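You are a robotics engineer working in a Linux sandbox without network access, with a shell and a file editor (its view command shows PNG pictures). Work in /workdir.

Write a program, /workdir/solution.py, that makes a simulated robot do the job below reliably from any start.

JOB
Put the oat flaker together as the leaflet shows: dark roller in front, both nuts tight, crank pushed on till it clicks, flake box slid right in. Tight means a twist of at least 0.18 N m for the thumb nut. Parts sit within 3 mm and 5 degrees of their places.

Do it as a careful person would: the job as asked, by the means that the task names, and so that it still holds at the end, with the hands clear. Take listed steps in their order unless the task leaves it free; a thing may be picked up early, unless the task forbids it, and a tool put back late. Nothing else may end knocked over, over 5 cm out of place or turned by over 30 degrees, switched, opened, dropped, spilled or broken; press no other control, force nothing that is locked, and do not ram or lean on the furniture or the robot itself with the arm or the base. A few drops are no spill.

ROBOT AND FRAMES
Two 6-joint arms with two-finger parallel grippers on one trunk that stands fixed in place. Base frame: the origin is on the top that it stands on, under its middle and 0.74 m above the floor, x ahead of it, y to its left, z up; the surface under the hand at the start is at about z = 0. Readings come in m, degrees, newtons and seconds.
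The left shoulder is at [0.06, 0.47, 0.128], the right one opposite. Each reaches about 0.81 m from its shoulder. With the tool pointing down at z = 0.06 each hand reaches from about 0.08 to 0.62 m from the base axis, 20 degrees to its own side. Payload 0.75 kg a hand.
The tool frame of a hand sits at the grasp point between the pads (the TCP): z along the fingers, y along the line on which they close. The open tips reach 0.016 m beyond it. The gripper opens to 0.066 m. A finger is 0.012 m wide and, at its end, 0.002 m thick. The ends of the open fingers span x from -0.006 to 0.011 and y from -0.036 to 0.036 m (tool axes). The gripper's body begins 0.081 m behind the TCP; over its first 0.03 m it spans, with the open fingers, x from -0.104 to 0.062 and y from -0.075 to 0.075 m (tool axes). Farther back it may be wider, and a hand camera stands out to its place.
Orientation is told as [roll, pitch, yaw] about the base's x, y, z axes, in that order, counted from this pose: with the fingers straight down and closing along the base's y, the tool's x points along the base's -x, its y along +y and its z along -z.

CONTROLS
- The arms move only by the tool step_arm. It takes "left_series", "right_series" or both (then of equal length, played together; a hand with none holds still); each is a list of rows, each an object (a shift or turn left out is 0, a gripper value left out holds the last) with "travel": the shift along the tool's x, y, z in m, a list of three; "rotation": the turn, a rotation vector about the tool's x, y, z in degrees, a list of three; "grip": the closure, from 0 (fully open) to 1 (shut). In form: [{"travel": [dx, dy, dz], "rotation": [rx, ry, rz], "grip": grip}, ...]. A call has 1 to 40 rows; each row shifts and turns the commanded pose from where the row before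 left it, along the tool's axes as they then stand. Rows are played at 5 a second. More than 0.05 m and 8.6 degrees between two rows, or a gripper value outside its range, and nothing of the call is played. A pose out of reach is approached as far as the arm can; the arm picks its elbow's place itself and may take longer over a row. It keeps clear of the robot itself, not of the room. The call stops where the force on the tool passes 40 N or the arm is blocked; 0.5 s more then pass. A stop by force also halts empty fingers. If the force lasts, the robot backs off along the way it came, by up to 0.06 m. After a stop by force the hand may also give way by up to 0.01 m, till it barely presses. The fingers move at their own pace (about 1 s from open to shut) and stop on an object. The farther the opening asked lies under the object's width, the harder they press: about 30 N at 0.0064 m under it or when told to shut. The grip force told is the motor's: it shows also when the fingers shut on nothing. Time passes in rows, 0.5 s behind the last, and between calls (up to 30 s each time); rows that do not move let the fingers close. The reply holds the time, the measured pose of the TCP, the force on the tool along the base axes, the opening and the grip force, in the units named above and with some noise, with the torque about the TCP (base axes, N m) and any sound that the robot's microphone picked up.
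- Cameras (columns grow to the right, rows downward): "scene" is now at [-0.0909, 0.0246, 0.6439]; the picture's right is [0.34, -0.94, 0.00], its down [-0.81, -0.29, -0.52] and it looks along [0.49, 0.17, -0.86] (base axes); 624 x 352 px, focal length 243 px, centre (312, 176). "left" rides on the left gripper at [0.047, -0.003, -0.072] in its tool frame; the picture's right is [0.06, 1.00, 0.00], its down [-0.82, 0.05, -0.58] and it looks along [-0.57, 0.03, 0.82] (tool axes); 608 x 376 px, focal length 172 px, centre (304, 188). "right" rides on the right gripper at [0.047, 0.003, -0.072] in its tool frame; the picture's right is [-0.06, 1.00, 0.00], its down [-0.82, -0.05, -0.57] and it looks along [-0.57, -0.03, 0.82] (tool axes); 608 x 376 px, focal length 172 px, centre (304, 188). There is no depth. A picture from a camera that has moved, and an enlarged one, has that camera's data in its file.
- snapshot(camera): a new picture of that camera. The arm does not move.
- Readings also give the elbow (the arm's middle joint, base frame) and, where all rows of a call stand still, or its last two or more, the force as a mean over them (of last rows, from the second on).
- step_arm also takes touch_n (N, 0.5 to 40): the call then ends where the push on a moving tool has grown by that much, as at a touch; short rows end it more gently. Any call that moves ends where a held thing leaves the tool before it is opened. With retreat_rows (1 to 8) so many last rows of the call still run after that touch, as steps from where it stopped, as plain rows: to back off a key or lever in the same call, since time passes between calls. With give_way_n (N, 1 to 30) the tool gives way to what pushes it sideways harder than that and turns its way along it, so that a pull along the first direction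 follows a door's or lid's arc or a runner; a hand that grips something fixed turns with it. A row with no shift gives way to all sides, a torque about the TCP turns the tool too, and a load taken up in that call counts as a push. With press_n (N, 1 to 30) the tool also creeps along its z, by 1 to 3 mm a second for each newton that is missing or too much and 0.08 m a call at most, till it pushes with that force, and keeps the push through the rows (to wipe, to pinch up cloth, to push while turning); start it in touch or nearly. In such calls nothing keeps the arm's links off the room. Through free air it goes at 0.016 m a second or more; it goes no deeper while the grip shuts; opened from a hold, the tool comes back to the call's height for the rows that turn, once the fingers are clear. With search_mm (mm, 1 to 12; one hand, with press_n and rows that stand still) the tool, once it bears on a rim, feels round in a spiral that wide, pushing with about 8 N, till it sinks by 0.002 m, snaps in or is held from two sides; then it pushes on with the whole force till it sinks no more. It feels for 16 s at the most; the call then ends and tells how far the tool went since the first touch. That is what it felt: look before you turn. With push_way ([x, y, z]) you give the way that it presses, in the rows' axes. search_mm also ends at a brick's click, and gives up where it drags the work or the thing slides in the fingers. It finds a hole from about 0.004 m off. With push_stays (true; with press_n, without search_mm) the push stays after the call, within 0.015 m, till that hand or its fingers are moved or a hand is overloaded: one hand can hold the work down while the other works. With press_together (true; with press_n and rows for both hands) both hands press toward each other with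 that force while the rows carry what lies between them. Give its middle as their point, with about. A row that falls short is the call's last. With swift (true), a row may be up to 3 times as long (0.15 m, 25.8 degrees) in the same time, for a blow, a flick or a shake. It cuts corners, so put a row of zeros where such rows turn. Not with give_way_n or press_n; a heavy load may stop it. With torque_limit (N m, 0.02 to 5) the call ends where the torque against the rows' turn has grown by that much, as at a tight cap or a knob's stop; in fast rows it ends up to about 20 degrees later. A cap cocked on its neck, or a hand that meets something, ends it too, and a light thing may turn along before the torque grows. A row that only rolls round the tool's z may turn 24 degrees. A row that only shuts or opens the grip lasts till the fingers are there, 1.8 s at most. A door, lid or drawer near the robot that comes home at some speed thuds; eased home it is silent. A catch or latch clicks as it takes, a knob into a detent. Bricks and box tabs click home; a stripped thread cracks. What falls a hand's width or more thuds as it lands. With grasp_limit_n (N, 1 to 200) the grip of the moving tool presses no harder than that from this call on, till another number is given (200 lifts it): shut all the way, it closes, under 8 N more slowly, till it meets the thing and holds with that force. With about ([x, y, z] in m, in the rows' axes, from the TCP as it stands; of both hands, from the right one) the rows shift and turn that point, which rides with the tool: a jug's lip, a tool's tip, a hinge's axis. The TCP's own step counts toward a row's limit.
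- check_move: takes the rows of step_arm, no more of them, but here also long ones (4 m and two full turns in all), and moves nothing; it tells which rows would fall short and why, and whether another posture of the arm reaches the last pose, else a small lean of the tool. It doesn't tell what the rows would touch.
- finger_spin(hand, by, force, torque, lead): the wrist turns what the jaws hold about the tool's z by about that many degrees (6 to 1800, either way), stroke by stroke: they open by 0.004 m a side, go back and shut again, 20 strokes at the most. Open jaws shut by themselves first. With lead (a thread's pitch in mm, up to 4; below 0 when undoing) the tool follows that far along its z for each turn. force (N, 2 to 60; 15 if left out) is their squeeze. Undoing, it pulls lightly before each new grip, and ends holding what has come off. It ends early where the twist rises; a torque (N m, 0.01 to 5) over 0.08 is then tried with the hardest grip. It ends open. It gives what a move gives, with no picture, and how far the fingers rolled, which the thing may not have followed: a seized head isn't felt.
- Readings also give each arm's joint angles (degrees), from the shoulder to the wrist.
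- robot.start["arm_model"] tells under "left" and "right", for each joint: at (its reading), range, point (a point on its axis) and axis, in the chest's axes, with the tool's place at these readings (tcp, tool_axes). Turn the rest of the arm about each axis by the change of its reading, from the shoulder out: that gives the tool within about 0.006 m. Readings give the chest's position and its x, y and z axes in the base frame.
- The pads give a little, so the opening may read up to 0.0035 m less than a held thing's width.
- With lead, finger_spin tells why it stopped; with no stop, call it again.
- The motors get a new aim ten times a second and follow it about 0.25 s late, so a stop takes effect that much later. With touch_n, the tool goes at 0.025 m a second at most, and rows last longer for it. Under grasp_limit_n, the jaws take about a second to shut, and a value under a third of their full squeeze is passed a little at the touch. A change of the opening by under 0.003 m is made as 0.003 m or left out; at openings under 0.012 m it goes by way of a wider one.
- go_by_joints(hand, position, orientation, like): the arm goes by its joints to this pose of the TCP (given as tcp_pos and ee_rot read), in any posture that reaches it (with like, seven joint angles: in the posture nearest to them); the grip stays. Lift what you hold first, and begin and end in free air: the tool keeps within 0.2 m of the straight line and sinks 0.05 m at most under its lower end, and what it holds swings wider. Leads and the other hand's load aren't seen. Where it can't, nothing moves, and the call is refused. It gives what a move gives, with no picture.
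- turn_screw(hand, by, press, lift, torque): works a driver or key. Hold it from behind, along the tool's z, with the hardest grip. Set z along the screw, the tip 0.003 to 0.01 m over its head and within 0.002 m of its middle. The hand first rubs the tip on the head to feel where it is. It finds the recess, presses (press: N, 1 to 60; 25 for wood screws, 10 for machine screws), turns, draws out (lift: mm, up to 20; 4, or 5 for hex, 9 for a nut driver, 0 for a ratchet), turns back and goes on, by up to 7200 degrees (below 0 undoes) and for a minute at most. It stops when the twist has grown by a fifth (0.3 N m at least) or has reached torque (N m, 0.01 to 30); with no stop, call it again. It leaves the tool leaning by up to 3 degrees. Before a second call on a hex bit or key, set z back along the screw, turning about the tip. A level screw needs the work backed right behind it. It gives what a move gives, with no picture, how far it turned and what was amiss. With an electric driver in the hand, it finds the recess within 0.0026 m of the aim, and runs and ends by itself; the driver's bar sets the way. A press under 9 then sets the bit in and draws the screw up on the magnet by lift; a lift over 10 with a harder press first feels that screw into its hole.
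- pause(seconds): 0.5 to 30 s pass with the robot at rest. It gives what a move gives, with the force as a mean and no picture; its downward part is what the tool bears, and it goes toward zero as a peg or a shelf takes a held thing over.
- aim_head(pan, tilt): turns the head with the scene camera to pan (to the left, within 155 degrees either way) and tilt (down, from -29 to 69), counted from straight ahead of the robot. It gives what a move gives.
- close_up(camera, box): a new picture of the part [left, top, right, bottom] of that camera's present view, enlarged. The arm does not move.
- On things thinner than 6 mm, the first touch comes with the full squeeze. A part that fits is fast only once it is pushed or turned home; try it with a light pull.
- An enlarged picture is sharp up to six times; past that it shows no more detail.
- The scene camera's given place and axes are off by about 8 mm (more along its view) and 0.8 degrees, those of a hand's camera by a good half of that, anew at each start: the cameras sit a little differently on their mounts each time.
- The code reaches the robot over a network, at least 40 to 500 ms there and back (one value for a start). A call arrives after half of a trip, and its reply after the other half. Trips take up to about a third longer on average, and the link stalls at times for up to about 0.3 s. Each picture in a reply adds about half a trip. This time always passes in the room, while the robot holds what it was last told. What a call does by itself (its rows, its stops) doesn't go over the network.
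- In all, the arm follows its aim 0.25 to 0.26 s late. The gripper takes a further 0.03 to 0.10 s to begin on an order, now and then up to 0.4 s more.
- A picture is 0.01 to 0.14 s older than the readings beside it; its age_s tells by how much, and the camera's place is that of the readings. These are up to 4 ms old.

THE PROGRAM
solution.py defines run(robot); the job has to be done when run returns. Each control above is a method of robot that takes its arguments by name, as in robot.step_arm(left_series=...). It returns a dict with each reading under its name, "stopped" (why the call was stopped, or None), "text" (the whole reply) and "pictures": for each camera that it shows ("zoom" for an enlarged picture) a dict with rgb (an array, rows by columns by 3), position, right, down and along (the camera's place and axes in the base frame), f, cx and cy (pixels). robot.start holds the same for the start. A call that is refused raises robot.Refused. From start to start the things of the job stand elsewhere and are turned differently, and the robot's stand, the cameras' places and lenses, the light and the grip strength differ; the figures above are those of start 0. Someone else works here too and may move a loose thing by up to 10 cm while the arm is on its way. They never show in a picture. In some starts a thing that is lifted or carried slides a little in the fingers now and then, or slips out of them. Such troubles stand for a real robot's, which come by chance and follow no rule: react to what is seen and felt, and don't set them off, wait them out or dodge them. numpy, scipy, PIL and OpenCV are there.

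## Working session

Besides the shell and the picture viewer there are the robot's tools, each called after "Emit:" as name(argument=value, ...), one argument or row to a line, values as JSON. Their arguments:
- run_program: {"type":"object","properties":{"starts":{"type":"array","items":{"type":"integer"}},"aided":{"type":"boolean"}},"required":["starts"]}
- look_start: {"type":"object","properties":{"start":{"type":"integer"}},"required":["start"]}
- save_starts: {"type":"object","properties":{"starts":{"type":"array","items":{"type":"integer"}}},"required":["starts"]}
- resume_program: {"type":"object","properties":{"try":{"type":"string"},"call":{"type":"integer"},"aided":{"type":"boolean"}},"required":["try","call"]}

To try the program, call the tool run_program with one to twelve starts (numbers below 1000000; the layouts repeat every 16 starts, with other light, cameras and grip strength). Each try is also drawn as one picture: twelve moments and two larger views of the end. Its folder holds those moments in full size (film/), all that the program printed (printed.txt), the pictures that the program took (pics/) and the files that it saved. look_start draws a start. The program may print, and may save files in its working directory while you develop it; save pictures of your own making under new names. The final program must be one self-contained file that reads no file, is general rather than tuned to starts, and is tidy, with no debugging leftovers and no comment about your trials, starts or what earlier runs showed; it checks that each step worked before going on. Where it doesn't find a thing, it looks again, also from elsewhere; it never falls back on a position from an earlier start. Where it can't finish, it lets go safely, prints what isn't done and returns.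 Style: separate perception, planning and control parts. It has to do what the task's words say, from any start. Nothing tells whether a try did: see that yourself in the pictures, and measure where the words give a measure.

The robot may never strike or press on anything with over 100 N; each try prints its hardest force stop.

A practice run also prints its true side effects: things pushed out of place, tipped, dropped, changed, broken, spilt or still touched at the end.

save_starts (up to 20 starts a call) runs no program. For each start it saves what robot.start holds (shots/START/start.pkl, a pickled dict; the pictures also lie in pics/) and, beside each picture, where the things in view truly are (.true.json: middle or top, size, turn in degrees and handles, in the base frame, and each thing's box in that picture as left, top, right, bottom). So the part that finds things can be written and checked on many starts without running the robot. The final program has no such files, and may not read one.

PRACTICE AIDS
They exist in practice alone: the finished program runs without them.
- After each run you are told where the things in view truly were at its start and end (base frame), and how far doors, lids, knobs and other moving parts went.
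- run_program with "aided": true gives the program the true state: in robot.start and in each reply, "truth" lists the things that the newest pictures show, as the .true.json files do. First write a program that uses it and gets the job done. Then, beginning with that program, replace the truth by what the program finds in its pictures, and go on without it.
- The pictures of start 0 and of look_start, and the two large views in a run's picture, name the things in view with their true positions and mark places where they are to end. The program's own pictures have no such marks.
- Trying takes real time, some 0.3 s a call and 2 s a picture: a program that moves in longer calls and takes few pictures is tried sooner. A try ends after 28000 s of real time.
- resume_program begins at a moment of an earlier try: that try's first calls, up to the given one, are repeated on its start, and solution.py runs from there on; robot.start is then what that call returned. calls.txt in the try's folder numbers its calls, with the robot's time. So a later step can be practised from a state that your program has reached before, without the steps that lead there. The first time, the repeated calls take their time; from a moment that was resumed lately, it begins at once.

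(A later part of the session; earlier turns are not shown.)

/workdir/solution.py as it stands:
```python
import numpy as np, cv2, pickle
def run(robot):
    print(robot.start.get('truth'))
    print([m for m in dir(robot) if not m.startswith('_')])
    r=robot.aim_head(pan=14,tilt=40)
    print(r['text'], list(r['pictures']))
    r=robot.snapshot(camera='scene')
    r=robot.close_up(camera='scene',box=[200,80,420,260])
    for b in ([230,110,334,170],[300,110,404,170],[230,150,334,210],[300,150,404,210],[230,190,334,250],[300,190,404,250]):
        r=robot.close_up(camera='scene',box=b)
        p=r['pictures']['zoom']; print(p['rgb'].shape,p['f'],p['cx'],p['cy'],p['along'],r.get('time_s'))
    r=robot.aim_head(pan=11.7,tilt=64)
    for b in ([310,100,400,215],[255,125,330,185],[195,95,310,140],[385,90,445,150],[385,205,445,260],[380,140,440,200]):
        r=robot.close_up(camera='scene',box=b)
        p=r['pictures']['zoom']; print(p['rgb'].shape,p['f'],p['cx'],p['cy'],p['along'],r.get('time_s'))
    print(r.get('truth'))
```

Emit:
run_program(
  starts=[9],
  aided=true,
)

```text
start 9: the program ran to its end; ended at 5 s after 16 calls; force stops 0; side effects: none; picture: runs/003_start9/film.png
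truly, at the start (base frame, m): dark drive roller middle [0.216, 0.128, 0.026], turned -171.0 degrees; pale roller middle [0.289, 0.149, 0.026], turned -171.0 degrees; bearing keeper middle [0.296, -0.139, 0.024], turned 73.0 degrees; bearing keeper middle [0.383, 0.165, 0.024], turned 144.0 degrees; hopper middle [0.451, -0.207, 0.028], turned 84.0 degrees; flake box middle [0.335, 0.316, 0.022], turned 14.0 degrees; thumb nut middle [0.225, -0.212, 0.007], turned -105.0 degrees; thumb nut middle [0.286, -0.198, 0.007], turned -107.0 degrees; crank middle [0.092, -0.227, 0.01], turned 27.0 degrees; lid middle [0.62, -0.58, 0.167], turned -90.0 degrees; leaflet middle [0.535, 0.15, 0.133], turned -91.0 degrees; glass storage jar middle [0.62, -0.58, 0.082], turned -90.0 degrees
truly, at the end (base frame, m): dark drive roller middle [0.216, 0.128, 0.026], turned -171.0 degrees; pale roller middle [0.289, 0.149, 0.026], turned -171.0 degrees; bearing keeper middle [0.296, -0.139, 0.024], turned 73.0 degrees; bearing keeper middle [0.383, 0.165, 0.024], turned 144.0 degrees; hopper middle [0.451, -0.207, 0.028], turned 84.0 degrees; flake box middle [0.335, 0.316, 0.022], turned 14.0 degrees; thumb nut middle [0.225, -0.212, 0.007], turned -105.0 degrees; thumb nut middle [0.286, -0.198, 0.007], turned -107.0 degrees; crank middle [0.092, -0.227, 0.01], turned 27.0 degrees; lid middle [0.62, -0.58, 0.167], turned -90.0 degrees; leaflet middle [0.535, 0.15, 0.133], turned -91.0 degrees; glass storage jar middle [0.62, -0.58, 0.082], turned -90.0 degrees
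7.7]
right_elbow: [0.067, -0.4681, 0.4341]
chest position: [0.0, 0.0002, 0.1279]
chest axes: [[1.0, 0.0, 0.0], [0.0, 1.0, 0.0], [0.0, 0.0, 1.0]]
head pan, tilt: [14.0, 40.1] []
(352, 624, 3) 1452.4 488.0 387.2 [ 0.7424  0.1848 -0.644 ] None
(352, 624, 3) 1452.4 77.3 387.2 [ 0.7424  0.1848 -0.644 ] None
(352, 624, 3) 1452.4 488.0 152.5 [ 0.7424  0.1848 -0.644 ] None
(352, 624, 3) 1452.4 77.3 152.5 [ 0.7424  0.1848 -0.644 ] None
(352, 624, 3) 1452.4 488.0 -82.1 [ 0.7424  0.1848 -0.644 ] None
(352, 624, 3) 1452.4 77.3 -82.1 [ 0.7424  0.1848 -0.644 ] None
(352, 624, 3) 757.8 180.4 232.6 [ 0.4297  0.0895 -0.8985] None
(352, 624, 3) 1452.4 426.4 299.2 [ 0.4297  0.0895 -0.8986] None
(352, 624, 3) 1343.3 634.9 493.4 [ 0.4296  0.0895 -0.8986] None
(352, 624, 3) 1452.4 -292.3 504.5 [ 0.4296  0.0895 -0.8986] None
(352, 624, 3) 1584.5 -347.2 -185.6 [ 0.4296  0.0895 -0.8986] None
(352, 624, 3) 1452.4 -262.9 211.2 [ 0.4296  0.0895 -0.8986] None
[{'name': 'dark drive roller', 'centre': [0.216, 0.128, 0.026], 'size': [0.036, 0.036, 0.129], 'yaw': -171.0, 'tilt': 90, 'foot_top_z': [0.007, 0.045]}, {'name': 'pale roller', 'centre': [0.289, 0.149, 0.026], 'size': [0.036, 0.036, 0.112], 'yaw': -171.0, 'tilt': 90, 'foot_top_z': [0.007, 0.045]}, {'name': 'bearing keeper', 'centre': [0.296, -0.139, 0.024], 'size': [0.016, 0.06, 0.048], 'yaw': 73.0, 'tilt': 0, 'foot_top_z': [0.0, 0.048]}, {'name': 'bearing keeper', 'centre': [0.383, 0.165, 0.024], 'size': [0.016, 0.06, 0.048], 'yaw': 144.0, 'tilt': 0, 'foot_top_z': [0.0, 0.048]}, {'name': 'hopper', 'centre': [0.451, -0.207, 0.028], 'size': [0.094, 0.18, 0.056], 'yaw': 84.0, 'tilt': 0, 'foot_top_z': [0.0, 0.056]}, {'name': 'flake box', 'centre': [0.335, 0.316, 0.022], 'size': [0.058, 0.178, 0.044], 'yaw': 14.0, 'tilt': 0, 'foot_top_z': [0.0, 0.044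]}, {'name': 'thumb nut', 'centre': [0.225, -0.212, 0.007], 'size': [0.026, 0.025, 0.014], 'yaw': -105.0, 'tilt': 0, 'foot_top_z': [0.0, 0.014]}, {'name': 'thumb nut', 'centre': [0.286, -0.198, 0.007], 'size': [0.026, 0.025, 0.014], 'yaw': -107.0, 'tilt': 0, 'foot_top_z': [0.0, 0.014]}, {'name': 'lid', 'centre': [0.62, -0.58, 0.167], 'size': [0.1, 0.1, 0.025], 'yaw': -90.0, 'tilt': 0, 'foot_top_z': [0.154, 0.18]}, {'name': 'leaflet', 'centre': [0.535, 0.15, 0.133], 'size': [0.42, 0.193, 0.265], 'yaw': -91.0, 'tilt': 0, 'foot_top_z': [0.0, 0.265]}, {'name': 'glass storage jar', 'centre': [0.62, -0.58, 0.082], 'size': [0.1, 0.1, 0.164], 'yaw': -90.0, 'tilt': 0, 'foot_top_z': [0.0, 0.164]}]
```

```bash
cd /workdir; ls -R runs/003_start9; cat runs/003_start9/calls.txt; head -c 3000 runs/003_start9/printed.txt | tail -c 1200
```

```text
runs/003_start9:
calls.txt
film
film.png
pics
printed.txt
solution.py

runs/003_start9/film:
00_0s.png
01_0s.png
02_0s.png
03_1s.png
04_1s.png
05_1s.png
06_1s.png
07_1s.png
08_1s.png
09_5s.png
10_5s.png
11_5s.png

runs/003_start9/pics:
000_left.json
000_left.png
000_right.json
000_right.png
000_scene.json
000_scene.png
002_scene.json
002_scene.png
003_zoom.json
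003_zoom.png
004_zoom.json
004_zoom.png
005_zoom.json
005_zoom.png
006_zoom.json
006_zoom.png
007_zoom.json
007_zoom.png
008_zoom.json
008_zoom.png
009_zoom.json
009_zoom.png
011_zoom.json
011_zoom.png
012_zoom.json
012_zoom.png
013_zoom.json
013_zoom.png
014_zoom.json
014_zoom.png
015_zoom.json
015_zoom.png
016_zoom.json
016_zoom.png
1 1.4 s aim_head
2 1.4 s snapshot
3 1.6 s close_up
4 1.7 s close_up
5 1.8 s close_up
6 1.9 s close_up
7 2.1 s close_up
8 2.2 s close_up
9 2.3 s close_up
10 3.9 s aim_head
11 3.9 s close_up
12 4.2 s close_up
13 4.3 s close_up
14 4.4 s close_up
15 4.5 s close_up
16 4.7 s close_up
act_force: [0.9, -0.9, 0.8]
left_wrist_torque: [0.0, 0.1, -0.02]
left_width: 0.0661
left_finger_force: 0.0
left_joint angles: [0.1, -2.9, 0.0, 82.1, -0.2, 101.3, 0.0]
left_elbow: [0.1041, 0.4699, 0.431]
right_tcp_pos: [0.3466, -0.3783, 0.2912]
right_ee_rot: [-0.2, 0.3, 0.0]
right_contact_force: [2.1, 0.6, 1.4]
right_wrist_torque: [0.01, 0.08, 0.02]
right_width: 0.0661
right_finger_force: 0.0
right_joint angles: [17.8, -9.8, 0.0, 88.9, -0.1, 101.4, 17.7]
right_elbow: [0.067, -0.4681, 0.4341]
chest position: [0.0, 0.0002, 0.1279]
chest axes: [[1.0, 0.0, 0.0], [0.0, 1.0, 0.0], [0.0, 0.0, 1.0]]
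head pan, tilt: [14.0, 40.1] []
(352, 624, 3) 1452.4 488.0 387.2 [ 0.7424  0.1848 -0.644 ] None
(352, 624, 3) 1452.4 77.3 387.2 [ 0.7424  0.1848 -0.644 ] None
(352, 624, 3) 1452.4 488.0 152.5 [ 0.7424  0.1848 -0.644 ] None
(352, 624, 3) 1452.4 77.3 152.5 [ 0.7424  0.1848 -0.644 ] None
(352, 624, 3) 1452.4 488.0 -82.1 [ 0.7424  0.1848 -0.644 ] None
(352, 624, 3) 1452.4 77.3 -82.1 [ 0.7424  0.1848 -0.644 ] None
(352, 624, 3) 757.8 180.4 232.6 [ 0.4297  0.0895 -0.8985] None
(352, 624, 3) 1452.4 426.4 299.2 [ 0.4297  0.0895 -0.8986] None
(352, 624, 3) 1343.3 634.9 493.4 [ 0.4296  0.0895 -0.8986] Non
```

```bash
cd /workdir; cat > mont.py <<'EOF'
import sys, cv2, numpy as np
# usage: mont.py out ncols scale files...
out=sys.argv[1]; nc=int(sys.argv[2]); sc=float(sys.argv[3])
ims=[]
for f in sys.argv[4:]:
    im=cv2.imread(f)
    im=cv2.resize(im,None,fx=sc,fy=sc,interpolation=cv2.INTER_CUBIC if sc>1 else cv2.INTER_AREA)
    cv2.putText(im,f.split('/')[-1][:-4],(3,12),0,0.4,(0,255,255),1)
    ims.append(im)
h=max(i.shape[0] for i in ims); w=max(i.shape[1] for i in ims)
nr=(len(ims)+nc-1)//nc
M=np.zeros((nr*h,nc*w,3),np.uint8)
for k,i in enumerate(ims):
    M[k//nc*h:k//nc*h+i.shape[0],k%nc*w:k%nc*w+i.shape[1]]=i
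cv2.imwrite(out,M)
EOF
P=runs/003_start9/pics; python3 mont.py tmp/a.png 2 1 $P/002_scene.png $P/003_zoom.png $P/00[4-9]_zoom.png;  python3 mont.py tmp/b.png 2 1 $P/01[1-6]_zoom.png
```

```text
(no output)
```

View /workdir/tmp/a.png

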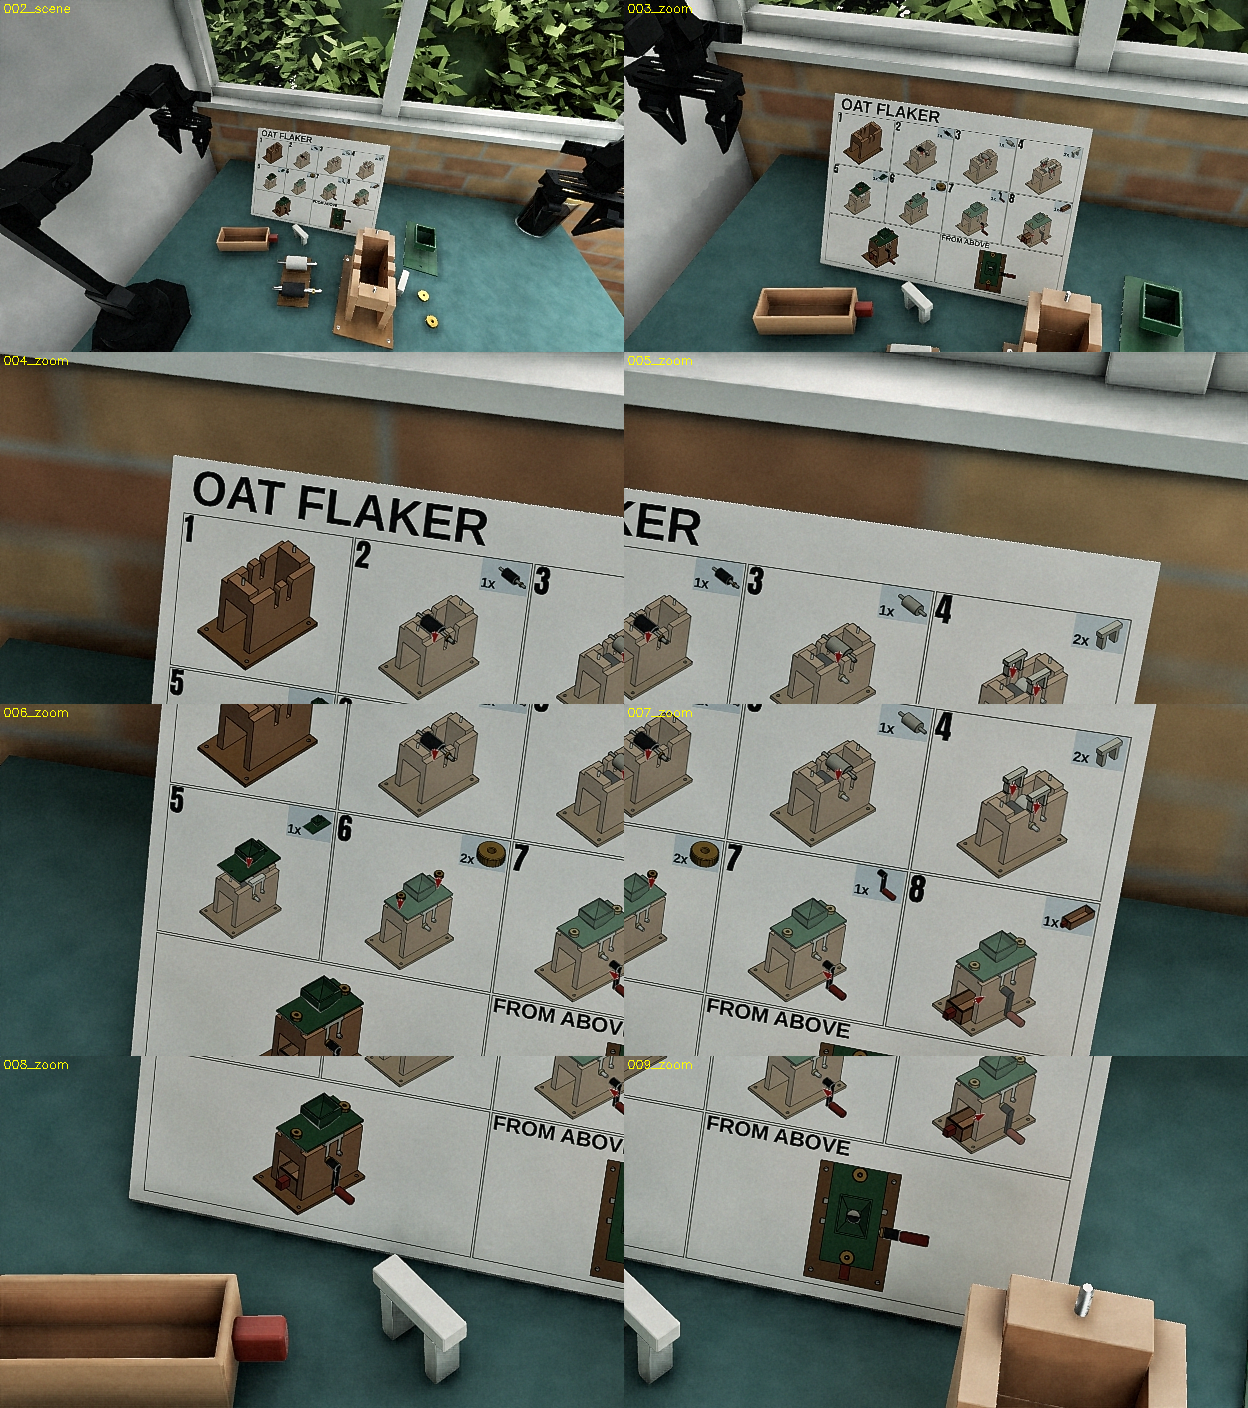

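View /workdir/tmp/b.png

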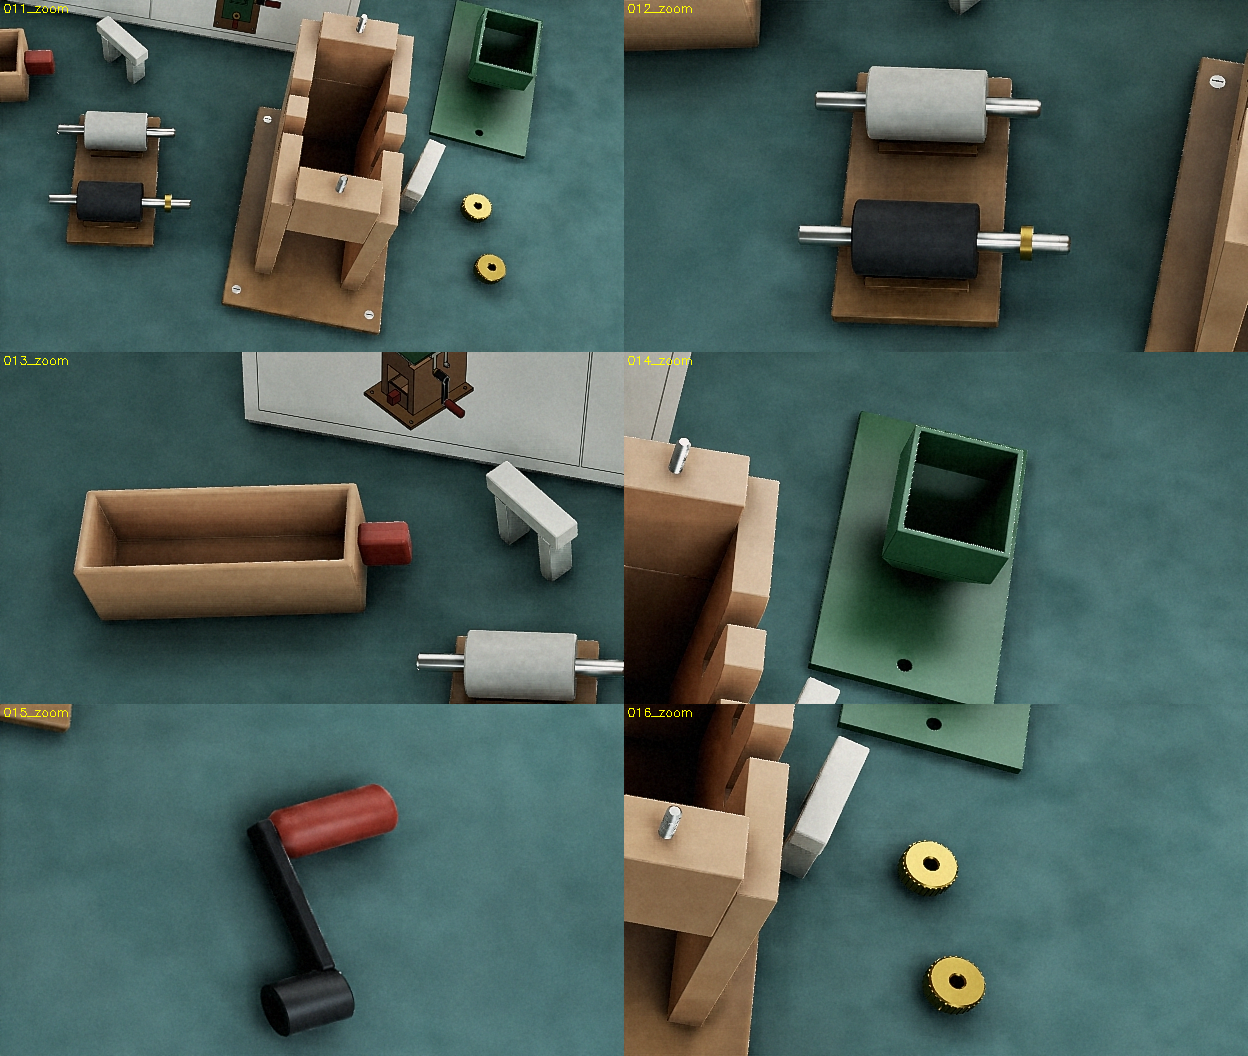

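```bash
cd /workdir; cat > util.py <<'EOF'
import json, numpy as np, cv2
def loadpic(path):
    d=json.load(open(path[:-4]+'.json'))
    p={k:(np.array(v,float) if isinstance(v,list) else v) for k,v in d.items()}
    p['rgb']=cv2.imread(path)[:,:,::-1].copy()
    return p
def ray(p,u,v):
    return p['along']+p['right']*(u-p['cx'])/p['f']+p['down']*(v-p['cy'])/p['f']
def onplane(p,u,v,z):
    d=ray(p,u,v); return p['position']+d*(z-p['position'][2])/d[2]
EOF
python3 -c "
from util import *
np.set_printoptions(precision=4,suppress=True)
p=loadpic('runs/003_start9/pics/011_zoom.png')
for n,u,v,z in [('plateFL',223,301,.008),('plateFR',381,329,.008),('plateBL',260,108,.008),('scrFL',236,289,.008),('scrFR',369,315,.008),('scrBL',267,119,.008),('wallfootL',255,271,.008),('wallfootR',359,291,.008)]:
    print(n,onplane(p,u,v,z))
for z in (.11,.12,.13,.14):
  print(z,onplane(p,341,191,z),onplane(p,361,29,z))
p=loadpic('shots/9/pics/000_scene.png')
for u,v in [(325,232),(305,250),(347,250),(325,272)]: print(onplane(p,u,v,0))
"

```

```text
plateFL [0.1479 0.0256 0.008 ]
plateFR [ 0.1504 -0.1137  0.008 ]
plateBL [0.3591 0.0264 0.008 ]
scrFL [0.1615 0.0163 0.008 ]
scrFR [ 0.1612 -0.1022  0.008 ]
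scrBL [0.3474 0.0174 0.008 ]
wallfootL [0.1822 0.0025 0.008 ]
wallfootR [ 0.182  -0.0913  0.008 ]
0.11 [ 0.2196 -0.0515  0.11  ] [ 0.3882 -0.0504  0.11  ]
0.12 [ 0.2137 -0.0503  0.12  ] [ 0.3791 -0.0491  0.12  ]
0.13 [ 0.2077 -0.0491  0.13  ] [ 0.3699 -0.0479  0.13  ]
0.14 [ 0.2018 -0.0478  0.14  ] [ 0.3608 -0.0467  0.14  ]
[0.0578 0.0108 0.    ]
[0.0033 0.0516 0.    ]
[ 0.0246 -0.0512  0.    ]
[-0.0372 -0.0066  0.    ]
```

```bash
cd /workdir; cat > x_base.py <<'EOF'
import numpy as np, cv2, pickle, time
from scipy.spatial.transform import Rotation as Rot
np.set_printoptions(precision=4,suppress=True,linewidth=160)
R0=np.diag([-1.,1.,-1.])
def rpy2R(rpy): return Rot.from_euler('xyz',rpy,degrees=True).as_matrix()@R0
def R2rpy(R): return Rot.from_matrix(R@R0).as_euler('xyz',degrees=True)
def rv(R): return Rot.from_matrix(R).as_rotvec()
def ex(w): return Rot.from_rotvec(w).as_matrix()
class X:
    def __init__(s,robot):
        s.r=robot; s.last=robot.start; s.log=[]
    def pose(s,h): return np.array(s.last[h+'_tcp_pos']),rpy2R(s.last[h+'_ee_rot'])
    def call(s,name,**k):
        r=getattr(s.r,name)(**k)
        if 'left_tcp_pos' in r: s.last=r
        s.log.append((name,k,{a:b for a,b in r.items() if a!='pictures'}))
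        return r
    def rows(s,p0,Ra,p1,Rb,step=0.04,ang=8,grip=None):
        w=rv(Ra.T@Rb); n=int(max(1,np.ceil(np.linalg.norm(p1-p0)/step),np.ceil(np.degrees(np.linalg.norm(w))/ang)))
        out=[];R=Ra
        for i in range(n):
            row={'travel':(R.T@(p1-p0)/n).tolist(),'rotation':np.degrees(w/n).tolist()}
            if grip is not None: row['grip']=grip
            out.append(row); R=R@ex(w/n)
        return out
    def go(s,h,p,rpy,step=0.04,**k):
        p0,Ra=s.pose(h); p=np.array(p,float); Rb=rpy2R(rpy)
        r=s.call('step_arm',**{h+'_series':s.rows(p0,Ra,p,Rb,step)},**k)
        p1,R1=s.pose(h)
        print(h,'go',p,rpy,'err mm',((p1-p)*1000).round(1),'deg',np.degrees(rv(R1@Rb.T)).round(1),r['stopped'],r['time_s'],r[h+'_contact_force'],list(r['pictures']))
        return r
    def save(s): pickle.dump(s.log,open('log.pkl','wb'))
EOF
cat x_base.py > solution.py; cat >> solution.py <<'EOF'
def run(robot):
    x=X(robot)
    print(robot.start['left_tcp_pos'])
    r=x.go('left',[0.25,0.1,0.27],[0,0,-90])
    print(r['text'])
    for i in range(3):
        r=x.call('step_arm',left_series=[{}]); print(r['left_tcp_pos'],r['left_ee_rot'],r['time_s'],r['left_contact_force'])
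    for ax in range(3):
      for sg in (1,-1):
        for i in range(4):
            t=[0,0,0]; t[ax]=sg*0.001
            r=x.call('step_arm',left_series=[{'travel':t}]); print(t,r['left_tcp_pos'],r['left_ee_rot'],r['time_s'],r['left_contact_force'])
    def shot(h):
        x.call('snapshot',camera=h)
        x.call('close_up',camera=h,box=[152,20,456,208])
    x.go('left',[0.254,-0.044,0.2],[0,0,-90]); shot('left')
    x.go('left',[0.254,-0.044,0.2],[0,0,0]); shot('left')
    x.go('left',[0.254,0.05,0.2],[0,0,-90]); shot('left')
    x.go('left',[0.254,0.06,0.15],[-30,0,-90]); shot('left')
    x.go('left',[0.3,0.35,0.29],[0,0,0]); shot('left')
    x.go('right',[0.254,-0.15,0.25],[0,0,90]); shot('right')
    x.go('right',[0.254,-0.044,0.2],[0,0,90]); shot('right')
    x.go('right',[0.254,-0.15,0.2],[0,0,90]); shot('right')
    x.go('right',[0.254,-0.16,0.12],[0,0,90]); shot('right')
    x.save()
EOF
```

```text
(no output)
```

Emit:
run_program(
  starts=[9],
  aided=true,
)

```text
start 9: the program ran to its end; ended at 43 s after 55 calls; force stops 0; side effects: none; picture: runs/004_start9/film.png
truly, at the start (base frame, m): dark drive roller middle [0.216, 0.128, 0.026], turned -171.0 degrees; pale roller middle [0.289, 0.149, 0.026], turned -171.0 degrees; bearing keeper middle [0.296, -0.139, 0.024], turned 73.0 degrees; bearing keeper middle [0.383, 0.165, 0.024], turned 144.0 degrees; hopper middle [0.451, -0.207, 0.028], turned 84.0 degrees; flake box middle [0.335, 0.316, 0.022], turned 14.0 degrees; thumb nut middle [0.225, -0.212, 0.007], turned -105.0 degrees; thumb nut middle [0.286, -0.198, 0.007], turned -107.0 degrees; crank middle [0.092, -0.227, 0.01], turned 27.0 degrees; lid middle [0.62, -0.58, 0.167], turned -90.0 degrees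; leaflet middle [0.535, 0.15, 0.133], turned -91.0 degrees; glass storage jar middle [0.62, -0.58, 0.082], turned -90.0 degrees
truly, at the end (base frame, m): dark drive roller middle [0.216, 0.128, 0.026], turned -171.0 degrees; pale roller middle [0.289, 0.149, 0.026], turned -171.0 degrees; bearing keeper middle [0.296, -0.139, 0.024], turned 73.0 degrees; bearing keeper middle [0.383, 0.165, 0.024], turned 144.0 degrees; hopper middle [0.451, -0.207, 0.028], turned 84.0 degrees; flake box middle [0.335, 0.316, 0.022], turned 14.0 degrees; thumb nut middle [0.225, -0.212, 0.007], turned -105.0 degrees; thumb nut middle [0.286, -0.198, 0.007], turned -107.0 degrees; crank middle [0.092, -0.227, 0.01], turned 27.0 degrees; roller rest middle [0.25, 0.142, 0.006], turned -81.0 degrees; leaflet middle [0.535, 0.15, 0.133], turned -91.0 degrees
[0.1, 0.4, -0.4]
[-0.001, 0, 0] [0.2498, 0.1, 0.2648] [0.3, 1.1, -90.0] 11.1 [0.7, 1.1, 0.2]
[-0.001, 0, 0] [0.2498, 0.1, 0.2649] [0.3, 1.1, -90.0] 11.9 [-1.0, 2.6, -1.4]
[0, 0.001, 0] [0.2504, 0.0995, 0.2662] [0.5, 0.8, -90.0] 12.7 [-1.1, 3.8, -2.8]
[0, 0.001, 0] [0.2505, 0.0994, 0.2664] [0.5, 0.8, -90.0] 13.5 [-2.1, 2.3, -1.7]
[0, 0.001, 0] [0.2512, 0.0996, 0.2667] [0.5, 0.8, -90.0] 14.3 [-2.3, 3.7, -2.6]
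[0, 0.001, 0] [0.2517, 0.0997, 0.2666] [0.5, 0.8, -90.0] 15.1 [-1.4, 2.4, -1.5]
[0, -0.001, 0] [0.2518, 0.0997, 0.2667] [0.5, 0.8, -90.0] 15.8 [-0.3, 2.5, -1.1]
[0, -0.001, 0] [0.2518, 0.0996, 0.2667] [0.5, 0.7, -90.0] 16.6 [-0.6, 1.7, 0.9]
[0, -0.001, 0] [0.2518, 0.0996, 0.2666] [0.5, 0.8, -90.0] 17.4 [-0.2, 1.1, -0.1]
[0, -0.001, 0] [0.2515, 0.0993, 0.2667] [0.5, 0.8, -90.1] 18.2 [0.6, -1.9, 1.5]
[0, 0, 0.001] [0.2508, 0.0993, 0.2648] [0.4, 1.0, -90.1] 19.1 [1.1, -1.6, 1.8]
[0, 0, 0.001] [0.2508, 0.099, 0.2648] [0.4, 0.9, -90.1] 19.9 [1.4, 0.2, 2.4]
[0, 0, 0.001] [0.251, 0.0988, 0.2643] [0.5, 0.8, -90.1] 20.7 [1.4, -2.6, 2.1]
[0, 0, 0.001] [0.2508, 0.0986, 0.2629] [0.4, 0.9, -90.1] 21.5 [1.3, -1.4, 2.3]
[0, 0, -0.001] [0.2507, 0.0986, 0.2628] [0.4, 0.9, -90.1] 22.3 [1.5, -1.0, 1.2]
[0, 0, -0.001] [0.2504, 0.0985, 0.2627] [0.4, 0.9, -90.1] 23.1 [0.6, 0.0, -0.8]
[0, 0, -0.001] [0.2503, 0.0985, 0.2628] [0.4, 0.9, -90.1] 23.9 [-1.7, 2.0, -2.5]
[0, 0, -0.001] [0.2502, 0.0993, 0.2633] [0.3, 1.0, -90.1] 24.6 [-2.0, 3.2, -2.9]
left go [ 0.254 -0.044  0.2  ] [0, 0, -90] err mm [ 0.5 13.3  9.9] deg [-0.1 -0.6  0.1] None 26.6 [-0.6, 1.0, 0.0] []
left go [ 0.254 -0.044  0.2  ] [0, 0, 0] err mm [-0.6 11.6  6.5] deg [  0.4  -0.4 -63.8] None 28.2 [-0.9, 1.8, 0.3] []
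left go [0.254 0.05  0.2  ] [0, 0, -90] err mm [ -2.7  -4.3 -13.7] deg [1.5 0.9 0.2] None 30.0 [2.9, -5.2, 1.4] []
left go [0.254 0.06  0.15 ] [-30, 0, -90] err mm [ 1.1  3.5 12.2] deg [-1.7 -1.4  0. ] None 31.6 [-2.5, 4.5, -0.8] []
left go [0.3  0.35 0.29] [0, 0, 0] err mm [ 5. -2. -7.] deg [-0.4  1.6 -0.7] None 35.0 [1.7, -0.7, -0.5] []
right go [ 0.254 -0.15   0.25 ] [0, 0, 90] err mm [-0.3 -1.7  1.2] deg [-0.8 -0.1 -0.4] None 38.2 [-2.4, -3.7, -2.3] []
right go [ 0.254 -0.044  0.2  ] [0, 0, 90] err mm [-1.1 -1.1  1.4] deg [-0.1 -0.1  0.5] None 39.7 [-1.7, -4.7, -1.7] []
right go [ 0.254 -0.15   0.2  ] [0, 0, 90] err mm [  2.9   7.4 -11. ] deg [-0.9  0.5 -0.1] None 41.1 [2.3, 2.9, 1.8] []
right go [ 0.254 -0.16   0.12 ] [0, 0, 90] err mm [0.2 1.3 2.8] deg [ 0.4 -0.1 -0.2] None 42.4 [1.5, 3.2, 0.3] []
```

```bash
cd /workdir; head -42 runs/004_start9/printed.txt; ls runs/004_start9 runs/004_start9/pics | tr '\n' ' '; P=runs/004_start9/pics; python3 mont.py tmp/a.png 2 1 $(ls $P/*.png | tail -18 | head -8);  python3 mont.py tmp/b.png 2 1 $(ls $P/*.png | tail -8)
```

```text
[0.3971, 0.4698, 0.2872]
left go [0.25 0.1  0.27] [0, 0, -90] err mm [ 0.6 -0.2 -2. ] deg [ 0.6 -0.6  0.5] None 3.0 [-2.2, 4.6, -2.4] []
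time_s: 3.0
left_tcp_pos: [0.2506, 0.0998, 0.268]
left_ee_rot: [0.6, 0.6, -89.5]
left_contact_force: [-2.2, 4.6, -2.4]
left_wrist_torque: [-0.08, -0.06, -0.01]
left_width: 0.0661
left_finger_force: 0.0
left_joint angles: [63.1, 12.5, 0.0, 66.0, -0.8, 101.7, -26.6]
left_elbow: [0.116, 0.3599, 0.4081]
right_tcp_pos: [0.3465, -0.3783, 0.291]
right_ee_rot: [-0.2, 0.3, 0.0]
right_contact_force: [0.8, 0.1, 0.1]
right_wrist_torque: [0.03, 0.09, 0.03]
right_width: 0.0661
right_finger_force: 0.1
right_joint angles: [17.8, -9.8, 0.0, 88.9, -0.1, 101.4, 17.7]
right_elbow: [0.067, -0.4681, 0.4341]
left joints allow a turn about the tool's z of: [140.0, -200.0]
chest position: [0.0, 0.0002, 0.1279]
chest axes: [[1.0, 0.0, 0.0], [0.0, 1.0, 0.0], [0.0, 0.0, 1.0]]
head pan, tilt: [11.7, 64.1]
[0.2507, 0.0988, 0.2676] [0.6, 0.6, -89.7] 3.8 [-1.8, 4.6, -3.3]
[0.2507, 0.0987, 0.2677] [0.6, 0.6, -89.7] 4.6 [-2.1, 3.4, -2.7]
[0.2507, 0.0986, 0.2678] [0.6, 0.6, -89.7] 5.4 [-2.3, 4.3, -2.2]
[0.001, 0, 0] [0.2507, 0.0985, 0.2679] [0.6, 0.6, -89.7] 6.2 [-0.2, 1.2, 0.3]
[0.001, 0, 0] [0.2507, 0.0985, 0.2678] [0.6, 0.6, -89.8] 6.9 [0.3, -0.9, 1.9]
[0.001, 0, 0] [0.2505, 0.0993, 0.2666] [0.5, 0.8, -89.9] 7.7 [0.7, -2.4, 1.3]
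[0.001, 0, 0] [0.2499, 0.1, 0.2649] [0.3, 1.1, -90.0] 8.5 [1.3, -3.0, 1.5]
[-0.001, 0, 0] [0.2499, 0.1001, 0.2648] [0.3, 1.1, -90.0] 9.3 [0.8, -1.2, 1.3]
[-0.001, 0, 0] [0.2499, 0.1001, 0.2648] [0.3, 1.1, -90.0] 10.1 [0.1, 0.4, -0.4]
[-0.001, 0, 0] [0.2498, 0.1, 0.2648] [0.3, 1.1, -90.0] 11.1 [0.7, 1.1, 0.2]
[-0.001, 0, 0] [0.2498, 0.1, 0.2649] [0.3, 1.1, -90.0] 11.9 [-1.0, 2.6, -1.4]
[0, 0.001, 0] [0.2504, 0.0995, 0.2662] [0.5, 0.8, -90.0] 12.7 [-1.1, 3.8, -2.8]
[0, 0.001, 0] [0.2505, 0.0994, 0.2664] [0.5, 0.8, -90.0] 13.5 [-2.1, 2.3, -1.7]
[0, 0.001, 0] [0.2512, 0.0996, 0.2667] [0.5, 0.8, -90.0] 14.3 [-2.3, 3.7, -2.6]
[0, 0.001, 0] [0.2517, 0.0997, 0.2666] [0.5, 0.8, -90.0] 15.1 [-1.4, 2.4, -1.5]
[0, -0.001, 0] [0.2518, 0.0997, 0.2667] [0.5, 0.8, -90.0] 15.8 [-0.3, 2.5, -1.1]
[0, -0.001, 0] [0.2518, 0.0996, 0.2667] [0.5, 0.7, -90.0] 16.6 [-0.6, 1.7, 0.9]
[0, -0.001, 0] [0.2518, 0.0996, 0.2666] [0.5, 0.8, -90.0] 17.4 [-0.2, 1.1, -0.1]
[0, -0.001, 0] [0.2515, 0.0993, 0.2667] [0.5, 0.8, -90.1] 18.2 [0.6, -1.9, 1.5]
runs/004_start9: calls.txt film film.png log.pkl pics printed.txt solution.py  runs/004_start9/pics: 000_left.json 000_left.png 000_right.json 000_right.png 000_scene.json 000_scene.png 034_left.json 034_left.png 035_zoom.json 035_zoom.png 038_left.json 038_left.png 039_zoom.json 039_zoom.png 041_left.json 041_left.png 042_zoom.json 042_zoom.png 044_left.json 044_left.png 045_zoom.json 045_zoom.png 048_left.json 048_left.png 049_zoom.json 049_zoom.png 051_right.json 051_right.png 052_zoom.json 052_zoom.png 054_right.json 054_right.png 055_zoom.json 055_zoom.png 058_right.json 058_right.png 059_zoom.json 059_zoom.png 061_right.json 061_right.png 062_zoom.json 062_zoom.png 
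```

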